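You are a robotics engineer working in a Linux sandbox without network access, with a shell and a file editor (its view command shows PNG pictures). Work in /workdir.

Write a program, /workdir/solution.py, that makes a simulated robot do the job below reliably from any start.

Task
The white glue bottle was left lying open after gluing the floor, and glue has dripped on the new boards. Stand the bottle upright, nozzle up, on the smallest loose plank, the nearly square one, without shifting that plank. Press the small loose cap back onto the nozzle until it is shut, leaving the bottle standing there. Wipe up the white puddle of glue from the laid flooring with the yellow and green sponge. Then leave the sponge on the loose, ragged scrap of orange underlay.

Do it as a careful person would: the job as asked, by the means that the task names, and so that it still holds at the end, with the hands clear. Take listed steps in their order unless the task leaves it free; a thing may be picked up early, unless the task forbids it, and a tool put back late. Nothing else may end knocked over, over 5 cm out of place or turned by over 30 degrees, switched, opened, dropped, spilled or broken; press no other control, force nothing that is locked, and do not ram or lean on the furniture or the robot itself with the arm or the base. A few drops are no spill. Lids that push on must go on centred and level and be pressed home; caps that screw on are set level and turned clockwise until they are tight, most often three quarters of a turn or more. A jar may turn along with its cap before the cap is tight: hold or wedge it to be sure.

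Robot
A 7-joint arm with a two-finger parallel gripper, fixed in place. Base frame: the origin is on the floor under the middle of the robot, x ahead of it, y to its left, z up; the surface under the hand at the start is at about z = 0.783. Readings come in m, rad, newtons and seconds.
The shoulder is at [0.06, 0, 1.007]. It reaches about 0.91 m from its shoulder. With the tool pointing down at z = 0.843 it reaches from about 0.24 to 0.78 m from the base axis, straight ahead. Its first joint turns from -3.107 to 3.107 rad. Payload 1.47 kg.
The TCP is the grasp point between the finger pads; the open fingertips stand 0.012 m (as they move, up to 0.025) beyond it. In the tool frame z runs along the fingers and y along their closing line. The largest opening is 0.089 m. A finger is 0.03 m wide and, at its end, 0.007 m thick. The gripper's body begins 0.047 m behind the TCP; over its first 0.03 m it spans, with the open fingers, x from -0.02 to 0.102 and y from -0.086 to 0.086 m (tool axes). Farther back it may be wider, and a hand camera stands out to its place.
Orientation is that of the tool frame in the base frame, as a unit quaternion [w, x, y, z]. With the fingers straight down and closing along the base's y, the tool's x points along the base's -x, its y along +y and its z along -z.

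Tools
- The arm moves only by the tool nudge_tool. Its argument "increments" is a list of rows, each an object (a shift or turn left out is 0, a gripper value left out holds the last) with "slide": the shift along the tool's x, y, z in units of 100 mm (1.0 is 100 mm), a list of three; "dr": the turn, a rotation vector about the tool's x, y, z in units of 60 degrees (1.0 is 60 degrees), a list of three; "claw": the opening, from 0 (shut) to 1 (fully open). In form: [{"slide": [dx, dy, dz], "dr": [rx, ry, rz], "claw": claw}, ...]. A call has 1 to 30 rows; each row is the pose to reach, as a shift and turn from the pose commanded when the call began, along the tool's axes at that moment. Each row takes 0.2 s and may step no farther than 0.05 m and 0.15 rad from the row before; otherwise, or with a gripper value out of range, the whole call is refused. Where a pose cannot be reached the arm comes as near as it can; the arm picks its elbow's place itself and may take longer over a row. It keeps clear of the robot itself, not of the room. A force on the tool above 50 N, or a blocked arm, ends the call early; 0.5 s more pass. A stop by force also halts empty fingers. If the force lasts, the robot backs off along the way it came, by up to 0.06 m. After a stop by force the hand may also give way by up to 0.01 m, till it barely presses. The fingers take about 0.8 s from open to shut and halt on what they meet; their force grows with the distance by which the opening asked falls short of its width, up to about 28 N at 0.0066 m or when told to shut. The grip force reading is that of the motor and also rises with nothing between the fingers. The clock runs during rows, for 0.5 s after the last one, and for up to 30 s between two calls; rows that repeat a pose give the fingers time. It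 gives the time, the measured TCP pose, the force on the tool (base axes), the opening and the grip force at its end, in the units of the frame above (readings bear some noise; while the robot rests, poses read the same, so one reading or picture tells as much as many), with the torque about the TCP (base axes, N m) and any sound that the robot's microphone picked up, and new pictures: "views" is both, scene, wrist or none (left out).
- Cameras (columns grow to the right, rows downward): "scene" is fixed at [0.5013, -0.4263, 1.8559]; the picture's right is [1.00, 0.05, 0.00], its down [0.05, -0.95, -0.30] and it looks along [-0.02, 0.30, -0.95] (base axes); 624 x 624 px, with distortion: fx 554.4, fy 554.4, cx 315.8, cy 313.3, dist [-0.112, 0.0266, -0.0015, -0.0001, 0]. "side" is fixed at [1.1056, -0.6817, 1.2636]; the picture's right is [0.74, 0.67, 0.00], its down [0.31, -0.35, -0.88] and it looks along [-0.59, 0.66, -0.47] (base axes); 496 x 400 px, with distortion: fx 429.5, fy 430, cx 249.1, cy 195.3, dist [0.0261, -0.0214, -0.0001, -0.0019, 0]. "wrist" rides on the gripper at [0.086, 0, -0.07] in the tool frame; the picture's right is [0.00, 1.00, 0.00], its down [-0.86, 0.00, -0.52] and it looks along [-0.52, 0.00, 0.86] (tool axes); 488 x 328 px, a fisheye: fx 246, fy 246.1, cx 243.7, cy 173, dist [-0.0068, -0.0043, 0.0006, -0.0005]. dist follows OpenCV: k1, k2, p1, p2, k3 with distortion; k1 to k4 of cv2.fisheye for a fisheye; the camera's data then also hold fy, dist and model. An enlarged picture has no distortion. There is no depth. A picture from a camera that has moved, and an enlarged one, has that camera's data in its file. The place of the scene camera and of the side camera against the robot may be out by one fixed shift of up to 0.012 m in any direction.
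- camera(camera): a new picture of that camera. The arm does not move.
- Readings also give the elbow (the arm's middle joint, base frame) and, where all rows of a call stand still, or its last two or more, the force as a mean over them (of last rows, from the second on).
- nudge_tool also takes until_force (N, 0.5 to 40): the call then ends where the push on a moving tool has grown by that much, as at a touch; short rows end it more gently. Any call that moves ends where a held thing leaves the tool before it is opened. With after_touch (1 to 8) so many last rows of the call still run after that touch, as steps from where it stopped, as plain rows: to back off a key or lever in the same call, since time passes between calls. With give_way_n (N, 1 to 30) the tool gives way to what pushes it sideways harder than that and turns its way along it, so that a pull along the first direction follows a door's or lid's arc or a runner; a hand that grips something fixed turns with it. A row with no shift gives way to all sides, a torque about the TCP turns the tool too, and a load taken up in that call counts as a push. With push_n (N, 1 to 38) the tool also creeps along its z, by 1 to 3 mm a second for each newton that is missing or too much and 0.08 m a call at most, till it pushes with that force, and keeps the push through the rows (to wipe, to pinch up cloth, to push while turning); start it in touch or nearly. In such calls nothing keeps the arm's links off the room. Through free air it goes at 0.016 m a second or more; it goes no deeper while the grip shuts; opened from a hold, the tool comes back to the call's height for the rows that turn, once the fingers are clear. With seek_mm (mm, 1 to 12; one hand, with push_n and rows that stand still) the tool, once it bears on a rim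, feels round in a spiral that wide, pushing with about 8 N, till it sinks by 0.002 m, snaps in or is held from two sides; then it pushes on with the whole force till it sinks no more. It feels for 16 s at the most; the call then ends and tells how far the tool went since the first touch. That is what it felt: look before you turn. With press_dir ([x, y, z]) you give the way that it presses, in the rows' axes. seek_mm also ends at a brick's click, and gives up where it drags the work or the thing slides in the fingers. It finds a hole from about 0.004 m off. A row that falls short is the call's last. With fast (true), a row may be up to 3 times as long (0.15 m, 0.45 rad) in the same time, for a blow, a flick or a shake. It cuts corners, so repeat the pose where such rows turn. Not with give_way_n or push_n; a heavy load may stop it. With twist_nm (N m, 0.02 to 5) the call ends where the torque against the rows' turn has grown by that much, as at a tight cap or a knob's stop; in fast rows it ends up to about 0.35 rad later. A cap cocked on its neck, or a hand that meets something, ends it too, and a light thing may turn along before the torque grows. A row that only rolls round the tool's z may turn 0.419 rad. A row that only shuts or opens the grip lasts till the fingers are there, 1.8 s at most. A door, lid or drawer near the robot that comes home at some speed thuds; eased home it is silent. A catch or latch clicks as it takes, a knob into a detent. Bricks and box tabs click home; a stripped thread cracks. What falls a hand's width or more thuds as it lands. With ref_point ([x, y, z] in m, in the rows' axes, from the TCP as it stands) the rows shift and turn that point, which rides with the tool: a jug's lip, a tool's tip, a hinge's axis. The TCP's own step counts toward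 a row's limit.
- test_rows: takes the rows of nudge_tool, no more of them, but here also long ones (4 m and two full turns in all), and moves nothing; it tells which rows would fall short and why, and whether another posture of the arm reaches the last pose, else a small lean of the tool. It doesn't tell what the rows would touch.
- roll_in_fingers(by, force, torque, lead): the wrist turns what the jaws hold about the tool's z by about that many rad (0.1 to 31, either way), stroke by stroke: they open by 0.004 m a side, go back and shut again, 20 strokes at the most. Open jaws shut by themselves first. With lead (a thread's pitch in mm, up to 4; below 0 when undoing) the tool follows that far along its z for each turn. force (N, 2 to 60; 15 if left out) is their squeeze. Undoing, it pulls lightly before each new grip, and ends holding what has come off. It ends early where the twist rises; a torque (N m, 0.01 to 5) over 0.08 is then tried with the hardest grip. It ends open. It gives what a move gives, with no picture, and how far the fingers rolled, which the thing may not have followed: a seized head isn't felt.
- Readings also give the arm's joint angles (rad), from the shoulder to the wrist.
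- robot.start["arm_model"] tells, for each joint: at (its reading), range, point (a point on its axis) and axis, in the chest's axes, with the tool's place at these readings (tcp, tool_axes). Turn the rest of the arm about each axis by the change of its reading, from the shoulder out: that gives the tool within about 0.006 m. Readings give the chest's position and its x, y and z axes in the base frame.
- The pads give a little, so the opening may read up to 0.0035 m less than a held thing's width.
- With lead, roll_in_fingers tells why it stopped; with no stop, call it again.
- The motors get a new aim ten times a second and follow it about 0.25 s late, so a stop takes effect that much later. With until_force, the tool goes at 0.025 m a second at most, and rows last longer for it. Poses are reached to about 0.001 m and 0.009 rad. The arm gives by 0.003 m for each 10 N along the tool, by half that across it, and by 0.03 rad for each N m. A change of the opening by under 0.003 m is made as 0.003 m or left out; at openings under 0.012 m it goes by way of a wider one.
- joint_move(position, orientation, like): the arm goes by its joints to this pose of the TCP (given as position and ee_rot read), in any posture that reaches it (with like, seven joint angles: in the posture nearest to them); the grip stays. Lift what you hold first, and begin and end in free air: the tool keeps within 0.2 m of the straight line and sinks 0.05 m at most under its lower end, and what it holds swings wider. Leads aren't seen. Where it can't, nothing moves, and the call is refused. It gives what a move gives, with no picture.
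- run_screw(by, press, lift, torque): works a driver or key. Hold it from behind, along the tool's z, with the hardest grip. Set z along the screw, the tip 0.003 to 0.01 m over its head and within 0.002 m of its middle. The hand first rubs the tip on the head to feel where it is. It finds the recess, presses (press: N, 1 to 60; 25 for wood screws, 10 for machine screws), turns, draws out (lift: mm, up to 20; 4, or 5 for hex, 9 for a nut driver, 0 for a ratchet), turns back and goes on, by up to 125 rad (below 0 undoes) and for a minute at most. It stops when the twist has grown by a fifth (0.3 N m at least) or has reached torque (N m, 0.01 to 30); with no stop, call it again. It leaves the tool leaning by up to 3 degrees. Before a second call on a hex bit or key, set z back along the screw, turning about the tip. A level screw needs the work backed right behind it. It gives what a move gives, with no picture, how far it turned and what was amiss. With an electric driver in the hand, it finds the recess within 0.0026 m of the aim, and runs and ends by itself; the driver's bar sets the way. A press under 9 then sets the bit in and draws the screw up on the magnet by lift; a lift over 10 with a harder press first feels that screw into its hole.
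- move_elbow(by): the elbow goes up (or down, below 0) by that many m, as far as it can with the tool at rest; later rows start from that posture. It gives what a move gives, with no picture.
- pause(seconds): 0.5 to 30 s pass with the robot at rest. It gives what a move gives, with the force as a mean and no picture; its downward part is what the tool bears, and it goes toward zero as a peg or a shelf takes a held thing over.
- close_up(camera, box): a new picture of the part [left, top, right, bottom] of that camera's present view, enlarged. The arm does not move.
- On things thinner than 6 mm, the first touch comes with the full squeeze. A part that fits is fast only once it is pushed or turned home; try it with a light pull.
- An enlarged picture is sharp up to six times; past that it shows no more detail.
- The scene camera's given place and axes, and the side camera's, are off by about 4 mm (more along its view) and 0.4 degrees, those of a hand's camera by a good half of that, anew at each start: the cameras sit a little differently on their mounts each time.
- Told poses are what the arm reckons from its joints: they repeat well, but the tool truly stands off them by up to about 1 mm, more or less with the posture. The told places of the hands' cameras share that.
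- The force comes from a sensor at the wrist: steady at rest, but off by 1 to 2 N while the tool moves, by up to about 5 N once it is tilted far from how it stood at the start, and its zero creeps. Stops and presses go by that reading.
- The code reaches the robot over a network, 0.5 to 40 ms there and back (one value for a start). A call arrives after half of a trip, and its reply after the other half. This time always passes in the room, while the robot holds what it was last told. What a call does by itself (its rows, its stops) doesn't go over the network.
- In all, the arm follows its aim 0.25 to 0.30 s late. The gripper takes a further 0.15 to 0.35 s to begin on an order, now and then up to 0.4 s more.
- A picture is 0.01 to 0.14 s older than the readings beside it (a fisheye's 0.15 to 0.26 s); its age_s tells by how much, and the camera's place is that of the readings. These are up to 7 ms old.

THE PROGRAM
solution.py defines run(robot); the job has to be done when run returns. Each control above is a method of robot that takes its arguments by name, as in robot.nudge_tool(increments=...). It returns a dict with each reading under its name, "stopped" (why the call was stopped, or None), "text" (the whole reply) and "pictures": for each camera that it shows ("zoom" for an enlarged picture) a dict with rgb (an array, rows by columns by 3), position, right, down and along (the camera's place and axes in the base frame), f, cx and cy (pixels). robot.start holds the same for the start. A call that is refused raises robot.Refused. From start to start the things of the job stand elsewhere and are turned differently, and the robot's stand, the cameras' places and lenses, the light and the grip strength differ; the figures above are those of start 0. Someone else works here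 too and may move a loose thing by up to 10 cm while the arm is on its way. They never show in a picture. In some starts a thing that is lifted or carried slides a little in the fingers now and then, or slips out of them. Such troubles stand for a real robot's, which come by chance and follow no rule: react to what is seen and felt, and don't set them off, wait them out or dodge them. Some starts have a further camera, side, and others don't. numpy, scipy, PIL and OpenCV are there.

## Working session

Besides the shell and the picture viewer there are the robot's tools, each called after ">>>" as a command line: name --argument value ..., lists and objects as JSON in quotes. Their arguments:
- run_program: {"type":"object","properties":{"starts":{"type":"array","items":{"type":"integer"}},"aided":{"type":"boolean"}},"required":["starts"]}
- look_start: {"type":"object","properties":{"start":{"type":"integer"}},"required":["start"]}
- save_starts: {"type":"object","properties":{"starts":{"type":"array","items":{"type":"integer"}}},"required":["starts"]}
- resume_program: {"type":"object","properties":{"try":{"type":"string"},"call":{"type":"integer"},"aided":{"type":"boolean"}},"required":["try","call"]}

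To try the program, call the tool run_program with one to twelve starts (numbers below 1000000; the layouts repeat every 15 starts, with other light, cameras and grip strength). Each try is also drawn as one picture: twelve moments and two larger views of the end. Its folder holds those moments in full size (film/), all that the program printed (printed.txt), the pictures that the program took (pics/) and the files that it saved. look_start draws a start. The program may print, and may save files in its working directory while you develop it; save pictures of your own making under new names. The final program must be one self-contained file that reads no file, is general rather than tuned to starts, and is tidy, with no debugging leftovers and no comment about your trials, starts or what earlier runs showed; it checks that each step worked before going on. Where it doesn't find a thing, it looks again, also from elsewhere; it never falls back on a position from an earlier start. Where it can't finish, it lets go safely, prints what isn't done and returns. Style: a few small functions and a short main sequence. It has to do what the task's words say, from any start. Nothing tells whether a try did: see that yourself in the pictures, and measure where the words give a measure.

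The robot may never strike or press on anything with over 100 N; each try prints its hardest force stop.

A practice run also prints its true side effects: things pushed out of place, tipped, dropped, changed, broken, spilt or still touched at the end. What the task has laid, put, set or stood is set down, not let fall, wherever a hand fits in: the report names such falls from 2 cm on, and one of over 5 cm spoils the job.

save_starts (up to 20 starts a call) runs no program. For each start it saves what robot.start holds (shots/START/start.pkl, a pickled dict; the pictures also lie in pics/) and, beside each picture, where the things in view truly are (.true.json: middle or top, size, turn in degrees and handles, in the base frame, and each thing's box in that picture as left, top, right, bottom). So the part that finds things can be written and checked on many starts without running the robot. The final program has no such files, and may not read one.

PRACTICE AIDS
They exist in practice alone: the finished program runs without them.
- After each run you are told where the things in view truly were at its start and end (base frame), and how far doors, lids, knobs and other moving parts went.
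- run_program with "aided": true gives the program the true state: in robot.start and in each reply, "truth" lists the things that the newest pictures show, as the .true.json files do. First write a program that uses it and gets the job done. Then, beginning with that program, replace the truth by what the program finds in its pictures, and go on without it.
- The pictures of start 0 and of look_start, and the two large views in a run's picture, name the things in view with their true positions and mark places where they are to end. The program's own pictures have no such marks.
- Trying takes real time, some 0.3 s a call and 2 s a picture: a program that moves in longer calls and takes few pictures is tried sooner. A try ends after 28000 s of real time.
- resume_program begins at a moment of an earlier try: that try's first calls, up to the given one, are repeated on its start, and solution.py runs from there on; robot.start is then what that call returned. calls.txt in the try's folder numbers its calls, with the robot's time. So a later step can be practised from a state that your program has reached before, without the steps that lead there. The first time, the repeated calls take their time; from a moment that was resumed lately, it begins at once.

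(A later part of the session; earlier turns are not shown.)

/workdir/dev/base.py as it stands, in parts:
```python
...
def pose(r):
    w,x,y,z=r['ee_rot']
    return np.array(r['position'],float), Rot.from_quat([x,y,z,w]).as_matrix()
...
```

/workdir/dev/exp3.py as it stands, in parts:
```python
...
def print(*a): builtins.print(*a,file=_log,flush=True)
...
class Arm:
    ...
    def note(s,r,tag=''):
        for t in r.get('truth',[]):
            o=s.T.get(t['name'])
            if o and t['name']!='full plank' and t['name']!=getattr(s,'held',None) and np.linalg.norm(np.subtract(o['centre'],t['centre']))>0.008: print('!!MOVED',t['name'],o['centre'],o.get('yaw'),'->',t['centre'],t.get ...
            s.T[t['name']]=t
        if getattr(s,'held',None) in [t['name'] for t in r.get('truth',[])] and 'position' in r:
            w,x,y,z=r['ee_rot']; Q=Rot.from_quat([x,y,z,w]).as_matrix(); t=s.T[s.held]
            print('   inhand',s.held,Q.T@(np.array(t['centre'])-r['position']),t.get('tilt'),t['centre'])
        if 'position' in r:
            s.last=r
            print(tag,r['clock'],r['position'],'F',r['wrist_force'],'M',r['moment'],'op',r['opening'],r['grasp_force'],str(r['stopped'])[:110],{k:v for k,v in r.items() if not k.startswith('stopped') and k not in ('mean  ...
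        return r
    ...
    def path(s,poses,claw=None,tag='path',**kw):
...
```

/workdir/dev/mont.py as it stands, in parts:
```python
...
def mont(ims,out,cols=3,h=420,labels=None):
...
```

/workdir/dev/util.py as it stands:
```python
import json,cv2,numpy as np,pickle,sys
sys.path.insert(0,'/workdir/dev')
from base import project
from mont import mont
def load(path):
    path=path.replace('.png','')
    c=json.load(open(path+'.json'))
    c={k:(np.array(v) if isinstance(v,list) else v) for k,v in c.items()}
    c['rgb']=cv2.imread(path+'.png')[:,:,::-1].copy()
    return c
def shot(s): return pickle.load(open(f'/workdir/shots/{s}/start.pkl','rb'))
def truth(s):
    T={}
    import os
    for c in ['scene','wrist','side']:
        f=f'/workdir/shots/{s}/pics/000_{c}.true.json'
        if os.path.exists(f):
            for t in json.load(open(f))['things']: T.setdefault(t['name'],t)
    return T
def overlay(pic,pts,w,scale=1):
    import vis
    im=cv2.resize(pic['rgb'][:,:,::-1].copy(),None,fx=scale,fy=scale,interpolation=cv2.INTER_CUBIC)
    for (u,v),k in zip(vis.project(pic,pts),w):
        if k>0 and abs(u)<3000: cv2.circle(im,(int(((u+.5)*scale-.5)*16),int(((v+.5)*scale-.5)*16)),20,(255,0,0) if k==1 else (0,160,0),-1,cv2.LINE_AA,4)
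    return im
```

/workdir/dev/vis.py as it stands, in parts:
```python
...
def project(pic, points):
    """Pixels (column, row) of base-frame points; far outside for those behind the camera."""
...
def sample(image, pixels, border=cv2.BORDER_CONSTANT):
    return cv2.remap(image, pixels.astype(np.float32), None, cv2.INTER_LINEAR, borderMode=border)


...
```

View /workdir/start0/pics/000_scene.png

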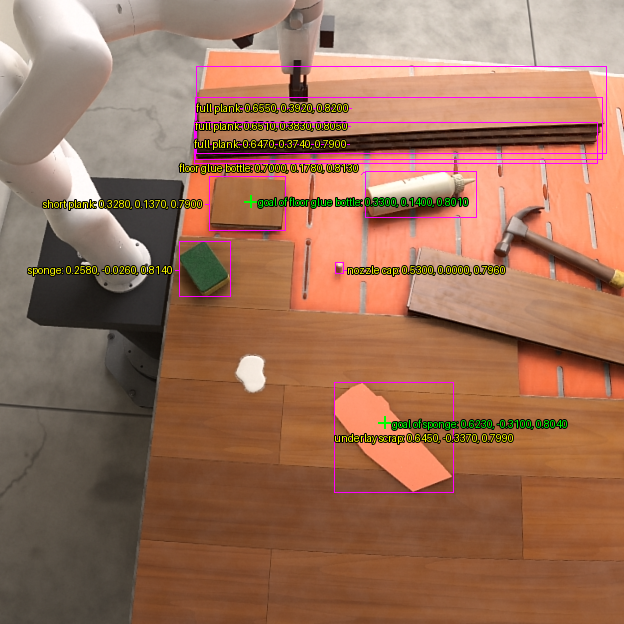

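```bash
cd /workdir; cat dev/mont.py; cat > dev/maps.py <<'E'
import sys; sys.path.insert(0,'/workdir/dev')
from util import *; import vis
def topmap(pic,z=0.8,cell=0.003,x=(0.1,1.05),y=(-0.65,0.7)):
    X,Y=np.meshgrid(np.arange(*x,cell),np.arange(y[1],y[0],-cell))
    P=np.stack([X,Y,np.full_like(X,z)],-1)
    return vis.sample(pic['rgb'],vis.project(pic,P))
a=int(sys.argv[1])
ims=[topmap(shot(s)['pictures']['scene'])[:,:,::-1].copy() for s in range(a,a+15)]
for i,im in enumerate(ims): cv2.putText(im,str(a+i),(5,20),0,0.7,(255,255,0),2)
cv2.imwrite('/workdir/pics/maps.png',np.vstack([np.hstack(ims[i*5:i*5+5]) for i in range(3)]))
E
python dev/maps.py 0; python -c "
import sys; sys.path.insert(0,'dev')
from util import *
s=shot(3); print(s.keys()); print({k:v for k,v in s['pictures']['scene'].items() if k!='rgb'}); print(s['text'][:1500])
import pprint; pprint.pprint(truth(3),width=200)
"
```

```text
import sys,cv2,numpy as np
def mont(ims,out,cols=3,h=420,labels=None):
    o=[]
    for i,im in enumerate(ims):
        if isinstance(im,str):
            lab=im.split('/')[-1][:-4]; im=cv2.imread(im)
        else: lab=labels[i] if labels else str(i)
        im=cv2.resize(im,None,fx=h/im.shape[0],fy=h/im.shape[0],interpolation=cv2.INTER_AREA if im.shape[0]>h else cv2.INTER_CUBIC)
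        cv2.putText(im,lab,(4,14),0,0.45,(0,255,0),1); o.append(im)
    rows=[np.hstack(o[i:i+cols]) for i in range(0,len(o),cols)]
    W=max(r.shape[1] for r in rows)
    cv2.imwrite(out,np.vstack([np.pad(r,((0,0),(0,W-r.shape[1]),(0,0))) for r in rows]))
if __name__=='__main__':
    mont(sys.argv[4:],sys.argv[1],int(sys.argv[2]),int(sys.argv[3]))
dict_keys(['stopped', 'text', 'clock', 'position', 'ee_rot', 'wrist_force', 'moment', 'opening', 'grasp_force', 'joint angles', 'elbow', 'chest position', 'chest axes', 'pictures', 'arm_model'])
{'position': array([ 0.5141, -0.1203,  1.909 ]), 'right': array([0.1917, 0.9815, 0.    ]), 'down': array([ 0.9745, -0.1904, -0.1185]), 'along': array([-0.1163,  0.0227, -0.993 ]), 'f': 527.4, 'cx': 315.8, 'cy': 313.3, 'fy': 527.4, 'dist': array([-1.12e-01,  2.66e-02, -1.50e-03, -1.00e-04,  0.00e+00]), 'model': 'radial', 'age_s': 0.066}
clock: 0.0
position: [0.3682, 0.1329, 1.0918]
ee_rot: [0.0, 0.0, 1.0, 0.0]
wrist_force: [0.0, 0.0, 0.0]
moment: [0.0, 0.0, 0.0]
opening: 0.0888
grasp_force: 0.1
joint angles: [1.185, -0.595, -0.552, 2.124, -0.298, 1.541, -2.419]
elbow: [0.0378, -0.1279, 1.2751]
chest position: [-0.0001, -0.0001, 1.0069]
chest axes: [[1.0, -0.0002, 0.0], [0.0002, 1.0, 0.0], [0.0, 0.0, 1.0]]
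{'floor glue bottle': {'box': [414, 382, 486, 493], 'centre': [0.7, 0.128, 0.813], 'foot_top_z': [0.778, 0.848], 'name': 'floor glue bottle', 'size': [0.061, 0.061, 0.238], 'tilt': 90, 'yaw': -73.0},
 'full plank': {'box': [454, 234, 645, 627], 'centre': [0.655, 0.342, 0.82], 'foot_top_z': [0.813, 0.828], 'name': 'full plank', 'size': [0.155, 0.92, 0.015], 'tilt': 0, 'yaw': -82.0},
 'nozzle cap': {'box': [348, 372, 356, 379], 'centre': [0.53, -0.05, 0.796], 'foot_top_z': [0.783, 0.81], 'name': 'nozzle cap', 'size': [0.017, 0.017, 0.027], 'tilt': 0, 'yaw': -90.0},
 'short plank': {'box': [363, 231, 431, 311], 'centre': [0.328, 0.087, 0.79], 'foot_top_z': [0.783, 0.798], 'name': 'short plank', 'size': [0.155, 0.117, 0.015], 'tilt': 0, 'yaw': 0.0},
 'sponge': {'box': [302, 266, 355, 315],
            'centre': [0.347, -0.067, 0.814],
            'corners': [[0.391, -0.098, 0.801], [0.359, -0.015, 0.801], [0.303, -0.036, 0.801], [0.335, -0.12, 0.827]],
            'name': 'sponge',
            'top_z': 0.83},
 'underlay scrap': {'box': [101, 380, 202, 480], 'centre': [0.559, -0.489, 0.799], 'foot_top_z': [0.798, 0.801], 'name': 'underlay scrap', 'size': [0.229, 0.195, 0.003], 'tilt': 0, 'yaw': -107.0}}
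```

View /workdir/pics/maps.png

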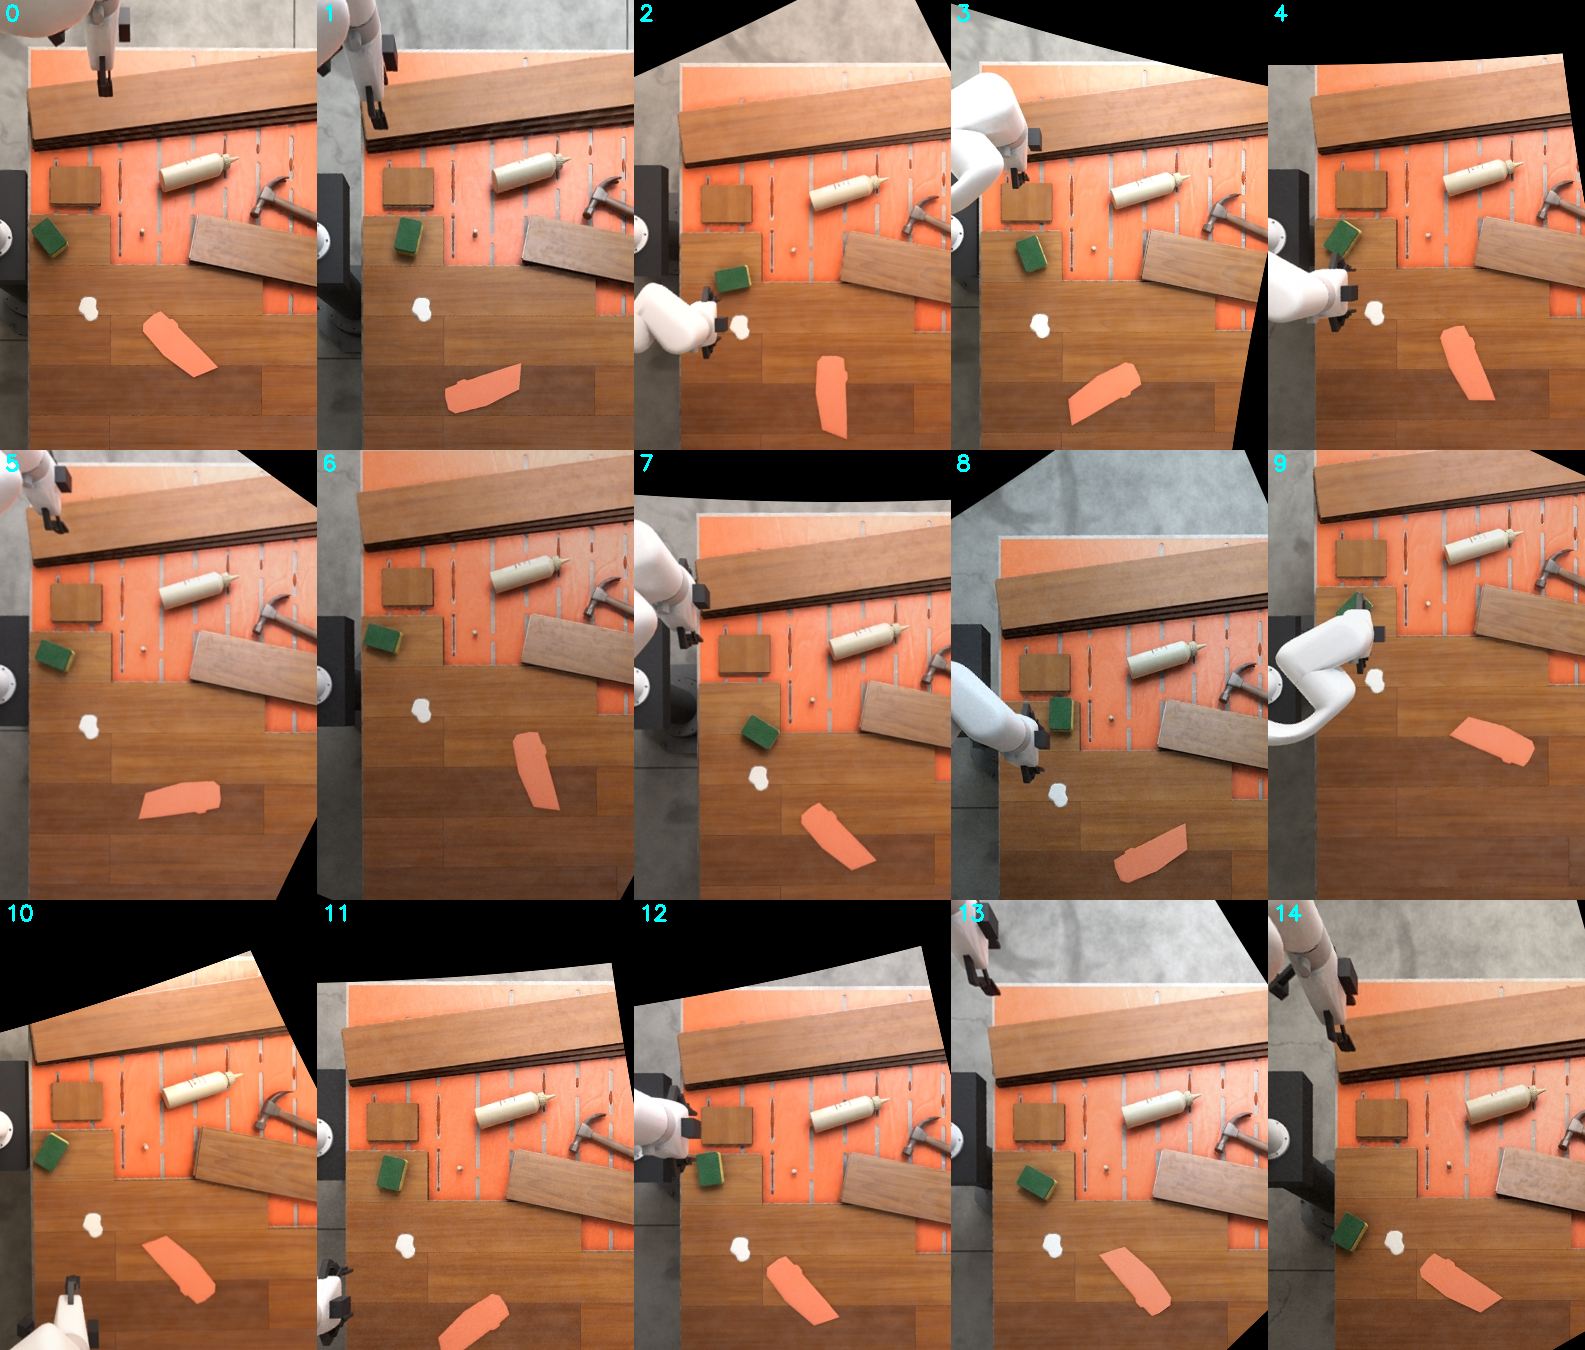

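```bash
cd /workdir; cat > dev/col.py <<'E'
import sys; sys.path.insert(0,'/workdir/dev')
from util import *; import vis
np.set_printoptions(precision=2,suppress=True,linewidth=200)
rows={}
for s in range(55):
    pic=shot(s)['pictures']['scene']; T=truth(s)
    if 'short plank' not in T: continue
    pl=np.array(T['short plank']['centre'])
    def col(d,z):
        P=np.r_[pl[:2]+d,z]+np.array([[dx,dy,0] for dx in(-.005,0,.005) for dy in (-.005,0,.005)])
        return np.median(vis.sample(pic['rgb'],vis.project(pic,P[None]))[0],0)
    for n,d,z in [('plank',(0.03,0),.798),('und',(0.22,-0.03),.783),('und2',(0.25,0.12),.783),('wood',(0.2,-0.28),.798),('dark',(0.55,-0.58),.798),('cut',(0.5,-0.19),.818),('bottle',(0.34,0.03),.84),('puddle',(0.037,-0.365),.798),('stack',(0.3,0.27),.828)]:
        rows.setdefault(n,[]).append(col(np.array(d),z))
    c=np.array(T['underlay scrap']['centre']); rows.setdefault('scrap',[]).append(col(c[:2]-pl[:2],.8))
    if 'sponge' in T: c=np.array(T['sponge']['centre']); rows.setdefault('sponge',[]).append(col(c[:2]-pl[:2],.83))
for n,v in rows.items():
    v=np.array(v,float); v=v[v.sum(1)>0]; R,G,B=v.T
    q=lambda a: np.percentile(a,[0,5,50,95,100])
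    print(n.ljust(7),'R',q(R).round(),'G/R',q(G/R),'B/R',q(B/R),'curv',q((R-2*G+B)).round())
E
python dev/col.py
```

```text
plank   R [129. 148. 173. 197. 216.] G/R [0.6  0.62 0.65 0.7  0.88] B/R [0.32 0.33 0.39 0.46 0.85] curv [ 4.  7. 14. 19. 24.]
und     R [127. 221. 253. 255. 255.] G/R [0.5  0.54 0.59 0.68 0.94] B/R [0.32 0.35 0.42 0.56 0.91] curv [ 4. 44. 59. 70. 79.]
und2    R [166. 180. 224. 251. 255.] G/R [0.59 0.63 0.79 0.9  1.  ] B/R [0.43 0.46 0.7  0.88 1.  ] curv [ 1. 13. 27. 53. 58.]
wood    R [135. 146. 170. 195. 254.] G/R [0.59 0.6  0.64 0.67 0.91] B/R [0.31 0.32 0.37 0.44 0.86] curv [ 8. 11. 19. 24. 28.]
dark    R [100. 110. 130. 144. 159.] G/R [0.54 0.56 0.59 0.63 0.68] B/R [0.29 0.3  0.35 0.4  0.43] curv [ 7. 15. 20. 28. 30.]
cut     R [144. 163. 192. 217. 229.] G/R [0.63 0.67 0.75 0.82 0.88] B/R [0.4  0.43 0.59 0.71 0.8 ] curv [ 6.  8. 16. 24. 25.]
bottle  R [185. 198. 233. 255. 255.] G/R [0.89 0.89 0.96 1.   1.07] B/R [0.73 0.75 0.86 0.99 1.03] curv [-26. -22. -13.  -4.  -2.]
puddle  R [135. 208. 244. 255. 255.] G/R [0.88 0.93 0.98 1.01 1.06] B/R [0.77 0.85 0.95 1.02 1.08] curv [-16.  -9.  -2.   6.   6.]
stack   R [173. 189. 214. 243. 254.] G/R [0.67 0.69 0.74 0.78 0.82] B/R [0.48 0.5  0.58 0.67 0.71] curv [11. 17. 23. 31. 33.]
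scrap   R [204. 214. 245. 255. 255.] G/R [0.52 0.54 0.58 0.62 0.7 ] B/R [0.34 0.38 0.43 0.48 0.57] curv [43. 56. 65. 72. 73.]
sponge  R [ 36.  45.  56.  67. 255.] G/R [1.   1.54 1.7  1.83 1.93] B/R [0.94 0.96 1.09 1.23 1.36] curv [-82. -80. -71. -55.   0.]
```

```bash
cd /workdir; cat > dev/cls.py <<'E'
import sys; sys.path.insert(0,'/workdir/dev')
from util import *; import vis
def topmap(pic,z=0.8,cell=0.003,x=(0.1,1.05),y=(-0.65,0.7)):
    X,Y=np.meshgrid(np.arange(*x,cell),np.arange(y[1],y[0],-cell))
    P=np.stack([X,Y,np.full_like(X,z)],-1)
    return vis.sample(pic['rgb'],vis.project(pic,P))
def cls(im):
    r,g,b=np.moveaxis(cv2.GaussianBlur(im.astype(np.float32),(0,0),0.7),-1,0)
    green=(g>1.2*r)&(g>1.15*b)&(g>25)
    pale=(g>0.85*r)&(g>140)&~green
    orange=(r-2*g+b>37)
    wood=(g<0.85*r)&~orange&(r>60)
    o=np.zeros(im.shape,np.uint8)
    o[green]=(0,255,0); o[pale]=255; o[orange]=(0,128,255); o[wood]=(30,60,100)
    return o
a=int(sys.argv[1])
ims=[cls(topmap(shot(s)['pictures']['scene'])) for s in range(a,a+15)]
for i,im in enumerate(ims): cv2.putText(im,str(a+i),(5,20),0,0.7,(255,255,0),2)
cv2.imwrite('/workdir/pics/maps.png',np.vstack([np.hstack(ims[i*5:i*5+5]) for i in range(3)]))
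E
python dev/cls.py 15
```

```text
(no output)
```

View /workdir/pics/maps.png

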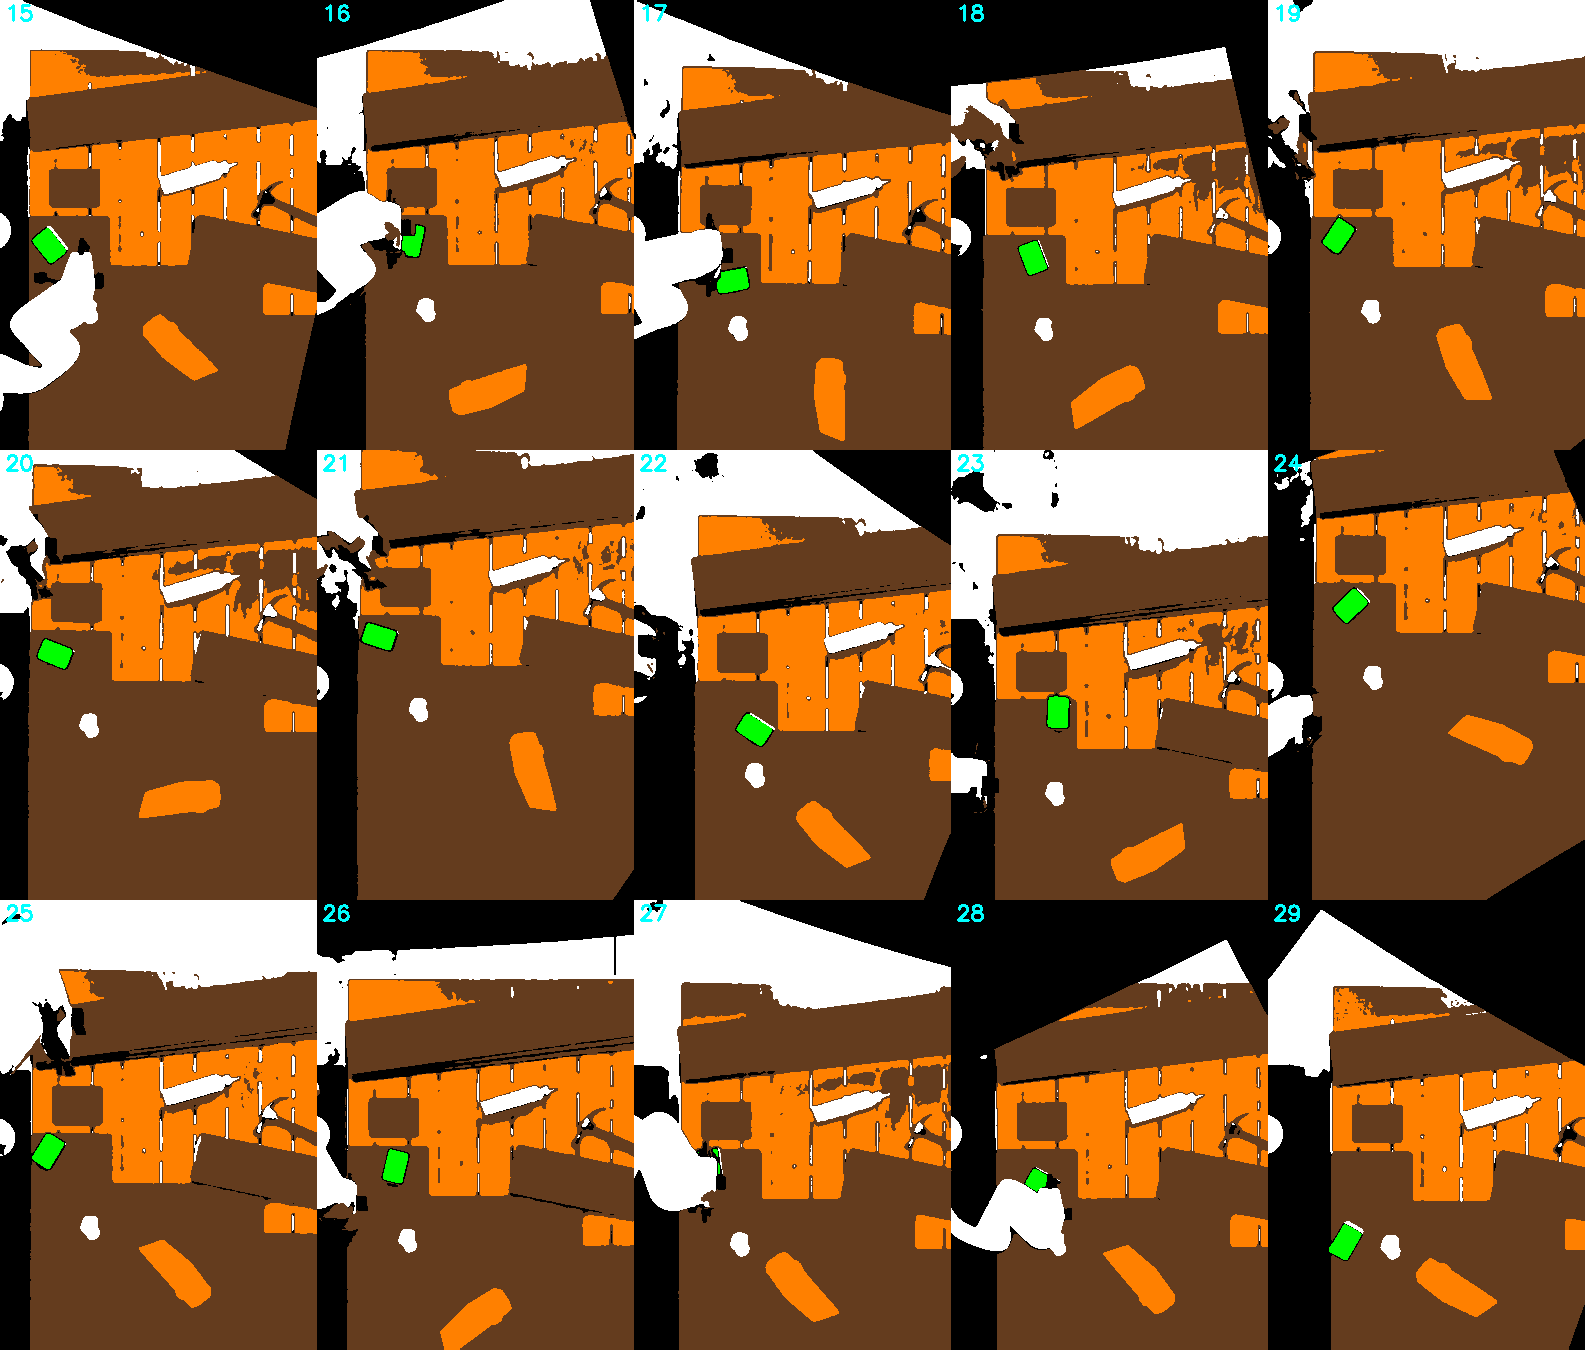

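```bash
cd /workdir
cat > dev/arm.py <<'E'
import cv2
import numpy as np
from scipy import ndimage
from scipy.spatial.transform import Rotation

UP = np.array([0.0, 0.0, 1.0])
SHOULDER = np.array([0.06, 0.0, 1.007])
UNDERLAY, BOARDS, HIGH = 0.783, 0.798, 1.15
OPEN = 0.089
class Trouble(Exception):
    pass
def unit(v):
    return v / np.linalg.norm(v, axis=-1, keepdims=True)
def heading(angle):
    return np.stack([np.cos(angle), np.sin(angle), np.zeros_like(angle)], -1)
def bearing(v):
    return np.arctan2(v[1], v[0])
def wrap(angle):
    return (angle + np.pi) % (2 * np.pi) - np.pi
def turn(vector):
    return Rotation.from_rotvec(vector).as_matrix()
def at(point, z):
    return np.array([point[0], point[1], z])
def hand(yaw, lean=0.0):
    """Tool axes with the camera towards `yaw` and the fingers leaning that way by `lean`."""
    return turn(yaw * UP) @ turn([0, -lean, 0]) @ np.diag([1.0, -1.0, -1.0])
def roll(place, axes):
    """About the angle of the arm's last joint at a pose."""
    return wrap(bearing(place - SHOULDER) - bearing(axes[:, 1]) - np.pi / 2)
def spare(place, axes):
    d = SHOULDER - (place - 0.247 * axes[:, 2])
    along = d @ axes[:, 2]
    return 0.649 - np.hypot(along, np.linalg.norm(d - along * axes[:, 2]) - 0.076)
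class Arm:
    def __init__(self, robot):
        self.robot, self.state = robot, robot.start
    @property
    def place(self):
        return np.array(self.state["position"])
    @property
    def axes(self):
        return Rotation.from_quat(np.roll(self.state["ee_rot"], -1)).as_matrix()
    def follow(self, poses, opening=None, **options):
        for first in range(0, len(poses), 30):
            place, axes = self.place, self.axes
            rows = [dict(slide=list(axes.T @ (p - place) * 10),
                         dr=list(Rotation.from_matrix(axes.T @ a).as_rotvec() / np.radians(60)),
                         **({} if opening is None else {"claw": opening / OPEN}))
                    for p, a in poses[first:first + 30]]
            self.state = self.robot.nudge_tool(increments=rows, **options)
            if self.state["stopped"]: break
    def go(self, place, axes=None, step=0.035, **options):
        shift, start = place - self.place, self.axes
        twist = np.zeros(3) if axes is None else Rotation.from_matrix(axes @ start.T).as_rotvec()
        count = int(max(np.linalg.norm(shift) / step, np.linalg.norm(twist) / 0.12)) + 1
        self.follow([(self.place + t * shift, turn(t * twist) @ start) for t in np.arange(1, count + 1) / count], **options)
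    def grip(self, opening):
        self.state = self.robot.nudge_tool(increments=[dict(claw=opening / OPEN)])
    def above(self, place):
        out = at(place - SHOULDER, 0)
        return at(SHOULDER + unit(out) * np.clip(np.linalg.norm(out), 0.3, 0.52), HIGH)
    def hover(self, place, axes):
        self.go(self.above(self.place))
        place = self.above(place)
        self.state = self.robot.joint_move(position=list(place), orientation=list(np.roll(Rotation.from_matrix(axes).as_quat(), 1)),
            like=[bearing(place - SHOULDER), 0, 0, 1.8, 0, 1.3, roll(place, axes)])
    def picture(self, camera):
        return self.robot.camera(camera=camera)["pictures"][camera]
    def zoom(self, camera, pic, centre, radius):
        rows, columns = pic["rgb"].shape[:2]
        u, v = project(pic, centre)
        half = np.clip(pic["f"] * radius / np.linalg.norm(centre - pic["position"]), 20, rows // 2 - 1)
        u, v = np.clip(u, half, columns - half), np.clip(v, half, rows - half)
        return self.robot.close_up(camera=camera, box=[int(u - half), int(v - half), int(u + half), int(v + half)])["pictures"]["zoom"]
E
sed -n '/^def project/,/^def sample/p' dev/vis.py | head -n -1 >> dev/arm.py
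cat > dev/exp4.py <<'E'
import json
def run(robot):
    log=open('log.txt','w'); T={}
    class Spy:
        start=robot.start; Refused=robot.Refused
        def __getattr__(s,n):
            def call(**kw):
                r=getattr(robot,n)(**kw)
                for t in r.get('truth',[]): T[t['name']]=t
                print(n,r.get('position'),r.get('joint angles'),r.get('stopped'),file=log,flush=True)
                if r.get('pictures'): print('PIC',json.dumps([list(r['pictures']),{k:v for k,v in T.items() if k!='full plank'}]),file=log,flush=True)
                return r
            return call
    a=Arm(Spy())
    side=np.sign(a.place[1])
    a.hover(SHOULDER+0.33*heading(side*1.4),hand(side*1.4))
    sc=a.picture('scene')
    c=np.array(T['nozzle cap']['centre']); pl=np.array(T['short plank']['centre'])
    a.zoom('scene',sc,c,0.18); a.zoom('scene',sc,c,0.06)
    for n in ['short plank','sponge','underlay scrap']:
        p=np.array(T[n]['centre']); R=hand(bearing(p-SHOULDER),0.3); a.hover(p,R); a.picture('wrist')
    R=hand(bearing(c-SHOULDER)); a.hover(c,R); a.picture('wrist')
    a.go(c+0.09*UP,R); w=a.picture('wrist'); a.zoom('wrist',w,c,0.04)
    # lay the cap on its side
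    a.go(c+0.022*UP,R,opening=0.04); a.grip(0); a.go(c+0.06*UP)
    yaw=bearing(c-SHOULDER)+np.random.default_rng(int(c[1]*1e4)%1000).uniform(-1.3,1.3)
    a.go(c+[0.02,0.05,0.035],hand(yaw,0.8)); a.grip(0.05); a.go(a.place+0.15*UP,R)
    a.hover(SHOULDER+0.33*heading(1.4),hand(1.4)); sc=a.picture('scene')
    c=np.array(T['nozzle cap']['centre']); print(T['nozzle cap'])
    a.zoom('scene',sc,c,0.18); a.zoom('scene',sc,c,0.06)
    a.hover(c,R); a.go(c+0.09*UP,R,opening=OPEN); w=a.picture('wrist'); a.zoom('wrist',w,c,0.04)
E
cat dev/arm.py dev/exp4.py > solution.py
```

```text
(no output)
```

>>> run_program --starts '[15,16,17,18,19,20,21,22,23,24,25,26]' --aided true

```text
start 15: the program ran to its end; ended at 42 s after 36 calls; force stops 0; side effects: glue bottle/cap tipped; sponge was laid on the spill, not wiped over it; picture: runs/011_start15/film.png
truly, at the start (base frame, m): floor glue bottle middle [0.7, 0.178, 0.813], turned -73.0 degrees; short plank middle [0.328, 0.137, 0.79], turned 0.0 degrees; sponge middle [0.258, -0.026, 0.814]; underlay scrap middle [0.646, -0.337, 0.799], turned -2.0 degrees; nozzle cap middle [0.53, 0.0, 0.796], turned -90.0 degrees
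truly, at the end (base frame, m): floor glue bottle middle [0.7, 0.178, 0.813], turned -73.0 degrees; short plank middle [0.328, 0.137, 0.79], turned 0.0 degrees; sponge middle [0.258, -0.026, 0.814]; underlay scrap middle [0.646, -0.337, 0.799], turned -2.0 degrees; nozzle cap middle [0.51, 0.027, 0.79], turned -51.0 degrees; full plank middle [0.647, 0.374, 0.79], turned -83.0 degrees; full plank middle [0.651, 0.383, 0.805], turned -83.0 degrees; full plank middle [0.655, 0.392, 0.82], turned -82.0 degrees; claw hammer middle [1.009, 0.062, 0.797], turned 155.0 degrees
{'name': 'nozzle cap', 'centre': [0.51, 0.027, 0.79], 'size': [0.017, 0.017, 0.027], 'yaw': -51.0, 'tilt': 95, 'foot_top_z': [0.777, 0.802]}

start 16: the program ran to its end; ended at 42 s after 36 calls; force stops 0; side effects: glue bottle/cap tipped; sponge was laid on the spill, not wiped over it; picture: runs/011_start16/film.png
truly, at the start (base frame, m): floor glue bottle middle [0.75, 0.178, 0.813], turned -73.0 degrees; short plank middle [0.378, 0.137, 0.79], turned 0.0 degrees; sponge middle [0.383, -0.022, 0.814]; underlay scrap middle [0.606, -0.461, 0.799], turned 61.0 degrees; nozzle cap middle [0.58, 0.0, 0.796], turned -90.0 degrees
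truly, at the end (base frame, m): floor glue bottle middle [0.75, 0.178, 0.813], turned -73.0 degrees; short plank middle [0.378, 0.137, 0.79], turned 0.0 degrees; sponge middle [0.383, -0.022, 0.814]; underlay scrap middle [0.606, -0.461, 0.799], turned 61.0 degrees; nozzle cap middle [0.546, 0.033, 0.79], turned -77.0 degrees; full plank middle [0.697, 0.374, 0.79], turned -83.0 degrees; full plank middle [0.701, 0.383, 0.805], turned -83.0 degrees; full plank middle [0.705, 0.392, 0.82], turned -82.0 degrees; claw hammer middle [1.059, 0.062, 0.797], turned 155.0 degrees
{'name': 'nozzle cap', 'centre': [0.546, 0.033, 0.79], 'size': [0.017, 0.017, 0.027], 'yaw': -77.0, 'tilt': 95, 'foot_top_z': [0.777, 0.802]}

start 17: the program ran to its end; ended at 40 s after 36 calls; force stops 0; side effects: glue bottle/cap tipped; sponge was laid on the spill, not wiped over it; picture: runs/011_start17/film.png
truly, at the start (base frame, m): floor glue bottle middle [0.75, 0.128, 0.813], turned -73.0 degrees; short plank middle [0.378, 0.087, 0.79], turned 0.0 degrees; sponge middle [0.403, -0.135, 0.814]; underlay scrap middle [0.706, -0.488, 0.799], turned -46.0 degrees; nozzle cap middle [0.58, -0.05, 0.796], turned -90.0 degrees
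truly, at the end (base frame, m): floor glue bottle middle [0.75, 0.128, 0.813], turned -73.0 degrees; short plank middle [0.378, 0.087, 0.79], turned 0.0 degrees; sponge middle [0.403, -0.135, 0.814]; underlay scrap middle [0.706, -0.488, 0.799], turned -46.0 degrees; nozzle cap middle [0.57, 0.007, 0.79], turned -99.0 degrees; full plank middle [0.697, 0.324, 0.79], turned -84.0 degrees; full plank middle [0.701, 0.333, 0.805], turned -83.0 degrees; full plank middle [0.705, 0.342, 0.82], turned -82.0 degrees; claw hammer middle [1.059, 0.012, 0.797], turned 155.0 degrees
{'name': 'nozzle cap', 'centre': [0.57, 0.007, 0.79], 'size': [0.017, 0.017, 0.027], 'yaw': -99.0, 'tilt': 95, 'foot_top_z': [0.777, 0.802]}

start 18: the program ran to its end; ended at 39 s after 36 calls; force stops 0; side effects: glue bottle/cap tipped; sponge was laid on the spill, not wiped over it; picture: runs/011_start18/film.png
truly, at the start (base frame, m): floor glue bottle middle [0.7, 0.128, 0.813], turned -73.0 degrees; short plank middle [0.328, 0.087, 0.79], turned 0.0 degrees; sponge middle [0.347, -0.067, 0.814]; underlay scrap middle [0.559, -0.489, 0.799], turned -107.0 degrees; nozzle cap middle [0.53, -0.05, 0.796], turned -90.0 degrees; full plank middle [0.655, 0.342, 0.82], turned -82.0 degrees; full plank middle [0.651, 0.333, 0.805], turned -83.0 degrees; full plank middle [0.647, 0.324, 0.79], turned -84.0 degrees
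truly, at the end (base frame, m): floor glue bottle middle [0.7, 0.128, 0.813], turned -73.0 degrees; short plank middle [0.328, 0.087, 0.79], turned 0.0 degrees; sponge middle [0.347, -0.067, 0.814]; underlay scrap middle [0.559, -0.489, 0.799], turned -107.0 degrees; nozzle cap middle [0.493, -0.003, 0.79], turned -92.0 degrees; full plank middle [0.647, 0.324, 0.79], turned -84.0 degrees; full plank middle [0.651, 0.333, 0.805], turned -83.0 degrees; full plank middle [0.655, 0.342, 0.82], turned -82.0 degrees; claw hammer middle [1.009, 0.012, 0.797], turned 155.0 degrees
{'name': 'nozzle cap', 'centre': [0.493, -0.003, 0.79], 'size': [0.017, 0.017, 0.027], 'yaw': -92.0, 'tilt': 95, 'foot_top_z': [0.778, 0.802]}

start 19: the program ran to its end; ended at 37 s after 36 calls; force stops 0; side effects: glue bottle/cap tipped; sponge was laid on the spill, not wiped over it; picture: runs/011_start19/film.png
truly, at the start (base frame, m): floor glue bottle middle [0.75, 0.178, 0.813], turned -73.0 degrees; short plank middle [0.378, 0.137, 0.79], turned 0.0 degrees; sponge middle [0.332, -0.01, 0.814]; underlay scrap middle [0.704, -0.385, 0.799], turned -25.0 degrees; nozzle cap middle [0.58, 0.0, 0.796], turned -90.0 degrees
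truly, at the end (base frame, m): floor glue bottle middle [0.75, 0.178, 0.813], turned -73.0 degrees; short plank middle [0.378, 0.137, 0.79], turned 0.0 degrees; sponge middle [0.332, -0.01, 0.814]; underlay scrap middle [0.704, -0.385, 0.799], turned -25.0 degrees; nozzle cap middle [0.539, 0.038, 0.79], turned -80.0 degrees; full plank middle [0.697, 0.374, 0.79], turned -84.0 degrees; full plank middle [0.701, 0.383, 0.805], turned -83.0 degrees; full plank middle [0.705, 0.392, 0.82], turned -82.0 degrees; claw hammer middle [1.059, 0.062, 0.797], turned 155.0 degrees
{'name': 'nozzle cap', 'centre': [0.539, 0.038, 0.79], 'size': [0.017, 0.017, 0.027], 'yaw': -80.0, 'tilt': 95, 'foot_top_z': [0.777, 0.802]}

start 20: the program ran to its end; ended at 38 s after 36 calls; force stops 0; side effects: glue bottle/cap tipped; sponge was laid on the spill, not wiped over it; picture: runs/011_start20/film.png
truly, at the start (base frame, m): floor glue bottle middle [0.7, 0.278, 0.813], turned -73.0 degrees; short plank middle [0.328, 0.237, 0.79], turned 0.0 degrees; sponge middle [0.274, 0.077, 0.814]; underlay scrap middle [0.641, -0.357, 0.799], turned -130.0 degrees; nozzle cap middle [0.53, 0.1, 0.796], turned -90.0 degrees
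truly, at the end (base frame, m): floor glue bottle middle [0.7, 0.278, 0.813], turned -73.0 degrees; short plank middle [0.328, 0.237, 0.79], turned 0.0 degrees; sponge middle [0.274, 0.077, 0.814]; underlay scrap middle [0.641, -0.357, 0.799], turned -130.0 degrees; nozzle cap middle [0.537, 0.14, 0.796], turned -14.0 degrees; full plank middle [0.647, 0.474, 0.79], turned -84.0 degrees; full plank middle [0.651, 0.483, 0.805], turned -83.0 degrees; full plank middle [0.655, 0.492, 0.82], turned -82.0 degrees; claw hammer middle [1.009, 0.162, 0.797], turned 155.0 degrees; cut plank middle [0.96, 0.028, 0.8], turned -102.0 degrees
{'name': 'nozzle cap', 'centre': [0.537, 0.14, 0.796], 'size': [0.017, 0.017, 0.027], 'yaw': -14.0, 'tilt': 180, 'foot_top_z': [0.783, 0.81]}

start 21: the program ran to its end; ended at 40 s after 36 calls; force stops 0; side effects: glue bottle/cap tipped; sponge was laid on the spill, not wiped over it; picture: runs/011_start21/film.png
truly, at the start (base frame, m): floor glue bottle middle [0.75, 0.328, 0.813], turned -73.0 degrees; short plank middle [0.378, 0.287, 0.79], turned 0.0 degrees; sponge middle [0.314, 0.132, 0.814]; underlay scrap middle [0.768, -0.265, 0.799], turned -32.0 degrees; nozzle cap middle [0.58, 0.15, 0.796], turned -90.0 degrees
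truly, at the end (base frame, m): floor glue bottle middle [0.75, 0.328, 0.813], turned -73.0 degrees; short plank middle [0.378, 0.287, 0.79], turned 0.0 degrees; sponge middle [0.314, 0.132, 0.814]; underlay scrap middle [0.768, -0.265, 0.799], turned -32.0 degrees; nozzle cap middle [0.612, 0.21, 0.79], turned -58.0 degrees; full plank middle [0.697, 0.524, 0.79], turned -84.0 degrees; full plank middle [0.701, 0.533, 0.805], turned -83.0 degrees; full plank middle [0.705, 0.542, 0.82], turned -82.0 degrees; claw hammer middle [1.059, 0.212, 0.797], turned 155.0 degrees; cut plank middle [1.01, 0.078, 0.8], turned -102.0 degrees
{'name': 'nozzle cap', 'centre': [0.612, 0.21, 0.79], 'size': [0.017, 0.017, 0.027], 'yaw': -58.0, 'tilt': 95, 'foot_top_z': [0.777, 0.802]}

start 22: the program ran to its end; ended at 39 s after 36 calls; force stops 0; side effects: sponge was laid on the spill, not wiped over it; picture: runs/011_start22/film.png
truly, at the start (base frame, m): floor glue bottle middle [0.8, 0.128, 0.813], turned -73.0 degrees; short plank middle [0.428, 0.087, 0.79], turned 0.0 degrees; sponge middle [0.478, -0.145, 0.814]; underlay scrap middle [0.707, -0.456, 0.799], turned -3.0 degrees; nozzle cap middle [0.63, -0.05, 0.796], turned -90.0 degrees
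truly, at the end (base frame, m): floor glue bottle middle [0.8, 0.128, 0.813], turned -73.0 degrees; short plank middle [0.428, 0.087, 0.79], turned 0.0 degrees; sponge middle [0.478, -0.145, 0.814]; underlay scrap middle [0.707, -0.456, 0.799], turned -3.0 degrees; nozzle cap middle [0.631, -0.05, 0.796], turned -84.0 degrees; full plank middle [0.747, 0.324, 0.79], turned -83.0 degrees; full plank middle [0.751, 0.333, 0.805], turned -83.0 degrees; claw hammer middle [1.109, 0.012, 0.797], turned 155.0 degrees; full plank middle [0.755, 0.342, 0.82], turned -82.0 degrees; cut plank middle [1.06, -0.122, 0.8], turned -102.0 degrees
{'name': 'nozzle cap', 'centre': [0.631, -0.05, 0.796], 'size': [0.017, 0.017, 0.027], 'yaw': -84.0, 'tilt': 0, 'foot_top_z': [0.783, 0.81]}

start 23: the program crashed; ended at 4 s after 3 calls; force stops 0; side effects: sponge was laid on the spill, not wiped over it; picture: runs/011_start23/film.png
truly, at the start (base frame, m): floor glue bottle middle [0.75, 0.078, 0.813], turned -73.0 degrees; short plank middle [0.378, 0.037, 0.79], turned 0.0 degrees; sponge middle [0.434, -0.093, 0.814]; underlay scrap middle [0.701, -0.502, 0.799], turned 69.0 degrees
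truly, at the end (base frame, m): floor glue bottle middle [0.75, 0.078, 0.813], turned -73.0 degrees; short plank middle [0.378, 0.037, 0.79], turned 0.0 degrees; sponge middle [0.434, -0.093, 0.814]; underlay scrap middle [0.701, -0.502, 0.799], turned 69.0 degrees
Traceback (most recent call last):
  File "solution.py", line 114, in run
    c=np.array(T['nozzle cap']['centre']); pl=np.array(T['short plank']['centre'])
               ~^^^^^^^^^^^^^^
KeyError: 'nozzle cap'

start 24: the program crashed; ended at 5 s after 3 calls; force stops 0; side effects: sponge was laid on the spill, not wiped over it; picture: runs/011_start24/film.png
truly, at the start (base frame, m): floor glue bottle middle [0.75, 0.428, 0.813], turned -73.0 degrees; short plank middle [0.378, 0.387, 0.79], turned 0.0 degrees; sponge middle [0.361, 0.233, 0.814]; underlay scrap middle [0.772, -0.169, 0.799], turned -161.0 degrees
truly, at the end (base frame, m): floor glue bottle middle [0.75, 0.428, 0.813], turned -73.0 degrees; short plank middle [0.378, 0.387, 0.79], turned 0.0 degrees; sponge middle [0.361, 0.233, 0.814]; underlay scrap middle [0.772, -0.169, 0.799], turned -161.0 degrees
Traceback (most recent call last):
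  File "solution.py", line 114, in run
    c=np.array(T['nozzle cap']['centre']); pl=np.array(T['short plank']['centre'])
               ~^^^^^^^^^^^^^^
KeyError: 'nozzle cap'

start 25: the program ran to its end; ended at 39 s after 36 calls; force stops 0; side effects: glue bottle/cap tipped; sponge was laid on the spill, not wiped over it; picture: runs/011_start25/film.png
truly, at the start (base frame, m): floor glue bottle middle [0.7, 0.128, 0.813], turned -73.0 degrees; short plank middle [0.328, 0.087, 0.79], turned 0.0 degrees; sponge middle [0.251, -0.057, 0.814]; underlay scrap middle [0.621, -0.417, 0.799], turned 175.0 degrees; nozzle cap middle [0.53, -0.05, 0.796], turned -90.0 degrees
truly, at the end (base frame, m): floor glue bottle middle [0.7, 0.128, 0.813], turned -73.0 degrees; short plank middle [0.328, 0.087, 0.79], turned 0.0 degrees; sponge middle [0.251, -0.057, 0.814]; underlay scrap middle [0.621, -0.417, 0.799], turned 175.0 degrees; nozzle cap middle [0.498, -0.003, 0.79], turned -74.0 degrees; full plank middle [0.647, 0.324, 0.79], turned -84.0 degrees; full plank middle [0.651, 0.333, 0.805], turned -83.0 degrees; full plank middle [0.655, 0.342, 0.82], turned -82.0 degrees; claw hammer middle [1.009, 0.012, 0.797], turned 155.0 degrees
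{'name': 'nozzle cap', 'centre': [0.498, -0.003, 0.79], 'size': [0.017, 0.017, 0.027], 'yaw': -74.0, 'tilt': 95, 'foot_top_z': [0.777, 0.802]}

start 26: the program crashed; ended at 5 s after 3 calls; force stops 0; side effects: sponge was laid on the spill, not wiped over it; picture: runs/011_start26/film.png
truly, at the start (base frame, m): floor glue bottle middle [0.7, 0.078, 0.813], turned -73.0 degrees; short plank middle [0.328, 0.037, 0.79], turned 0.0 degrees; sponge middle [0.337, -0.115, 0.814]; underlay scrap middle [0.571, -0.579, 0.799], turned -101.0 degrees; nozzle cap middle [0.53, -0.1, 0.796], turned -90.0 degrees
truly, at the end (base frame, m): floor glue bottle middle [0.7, 0.078, 0.813], turned -73.0 degrees; short plank middle [0.328, 0.037, 0.79], turned 0.0 degrees; sponge middle [0.337, -0.115, 0.814]; underlay scrap middle [0.571, -0.579, 0.799], turned -101.0 degrees
Traceback (most recent call last):
  File "solution.py", line 114, in run
    c=np.array(T['nozzle cap']['centre']); pl=np.array(T['short plank']['centre'])
               ~^^^^^^^^^^^^^^
KeyError: 'nozzle cap'
```

```bash
cd /workdir; ls runs/011_start15/pics | grep png | tr '\n' ' '; python - <<'E'
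import sys,glob; sys.path.insert(0,'dev')
from util import *
ims=[]
for s in [15,17,20,21,25]:
    f=sorted(glob.glob(f'runs/011_start{s}/pics/*_zoom.png'))
    ims+= [f[0],f[1],f[2],f[4],f[5]]
mont(ims,'pics/m.png',5,300)
ims=[]
for s in [15,17,20,21]:
    f=sorted(glob.glob(f'runs/011_start{s}/pics/*_wrist.png'))
    ims+= f[1:5]
mont(ims,'pics/m2.png',4,260)
E
```

```text
000_scene.png 000_side.png 000_wrist.png 004_scene.png 005_zoom.png 006_zoom.png 009_wrist.png 013_wrist.png 016_wrist.png 020_wrist.png 022_wrist.png 023_zoom.png 035_scene.png 036_zoom.png 037_zoom.png 042_wrist.png 043_zoom.png 
```

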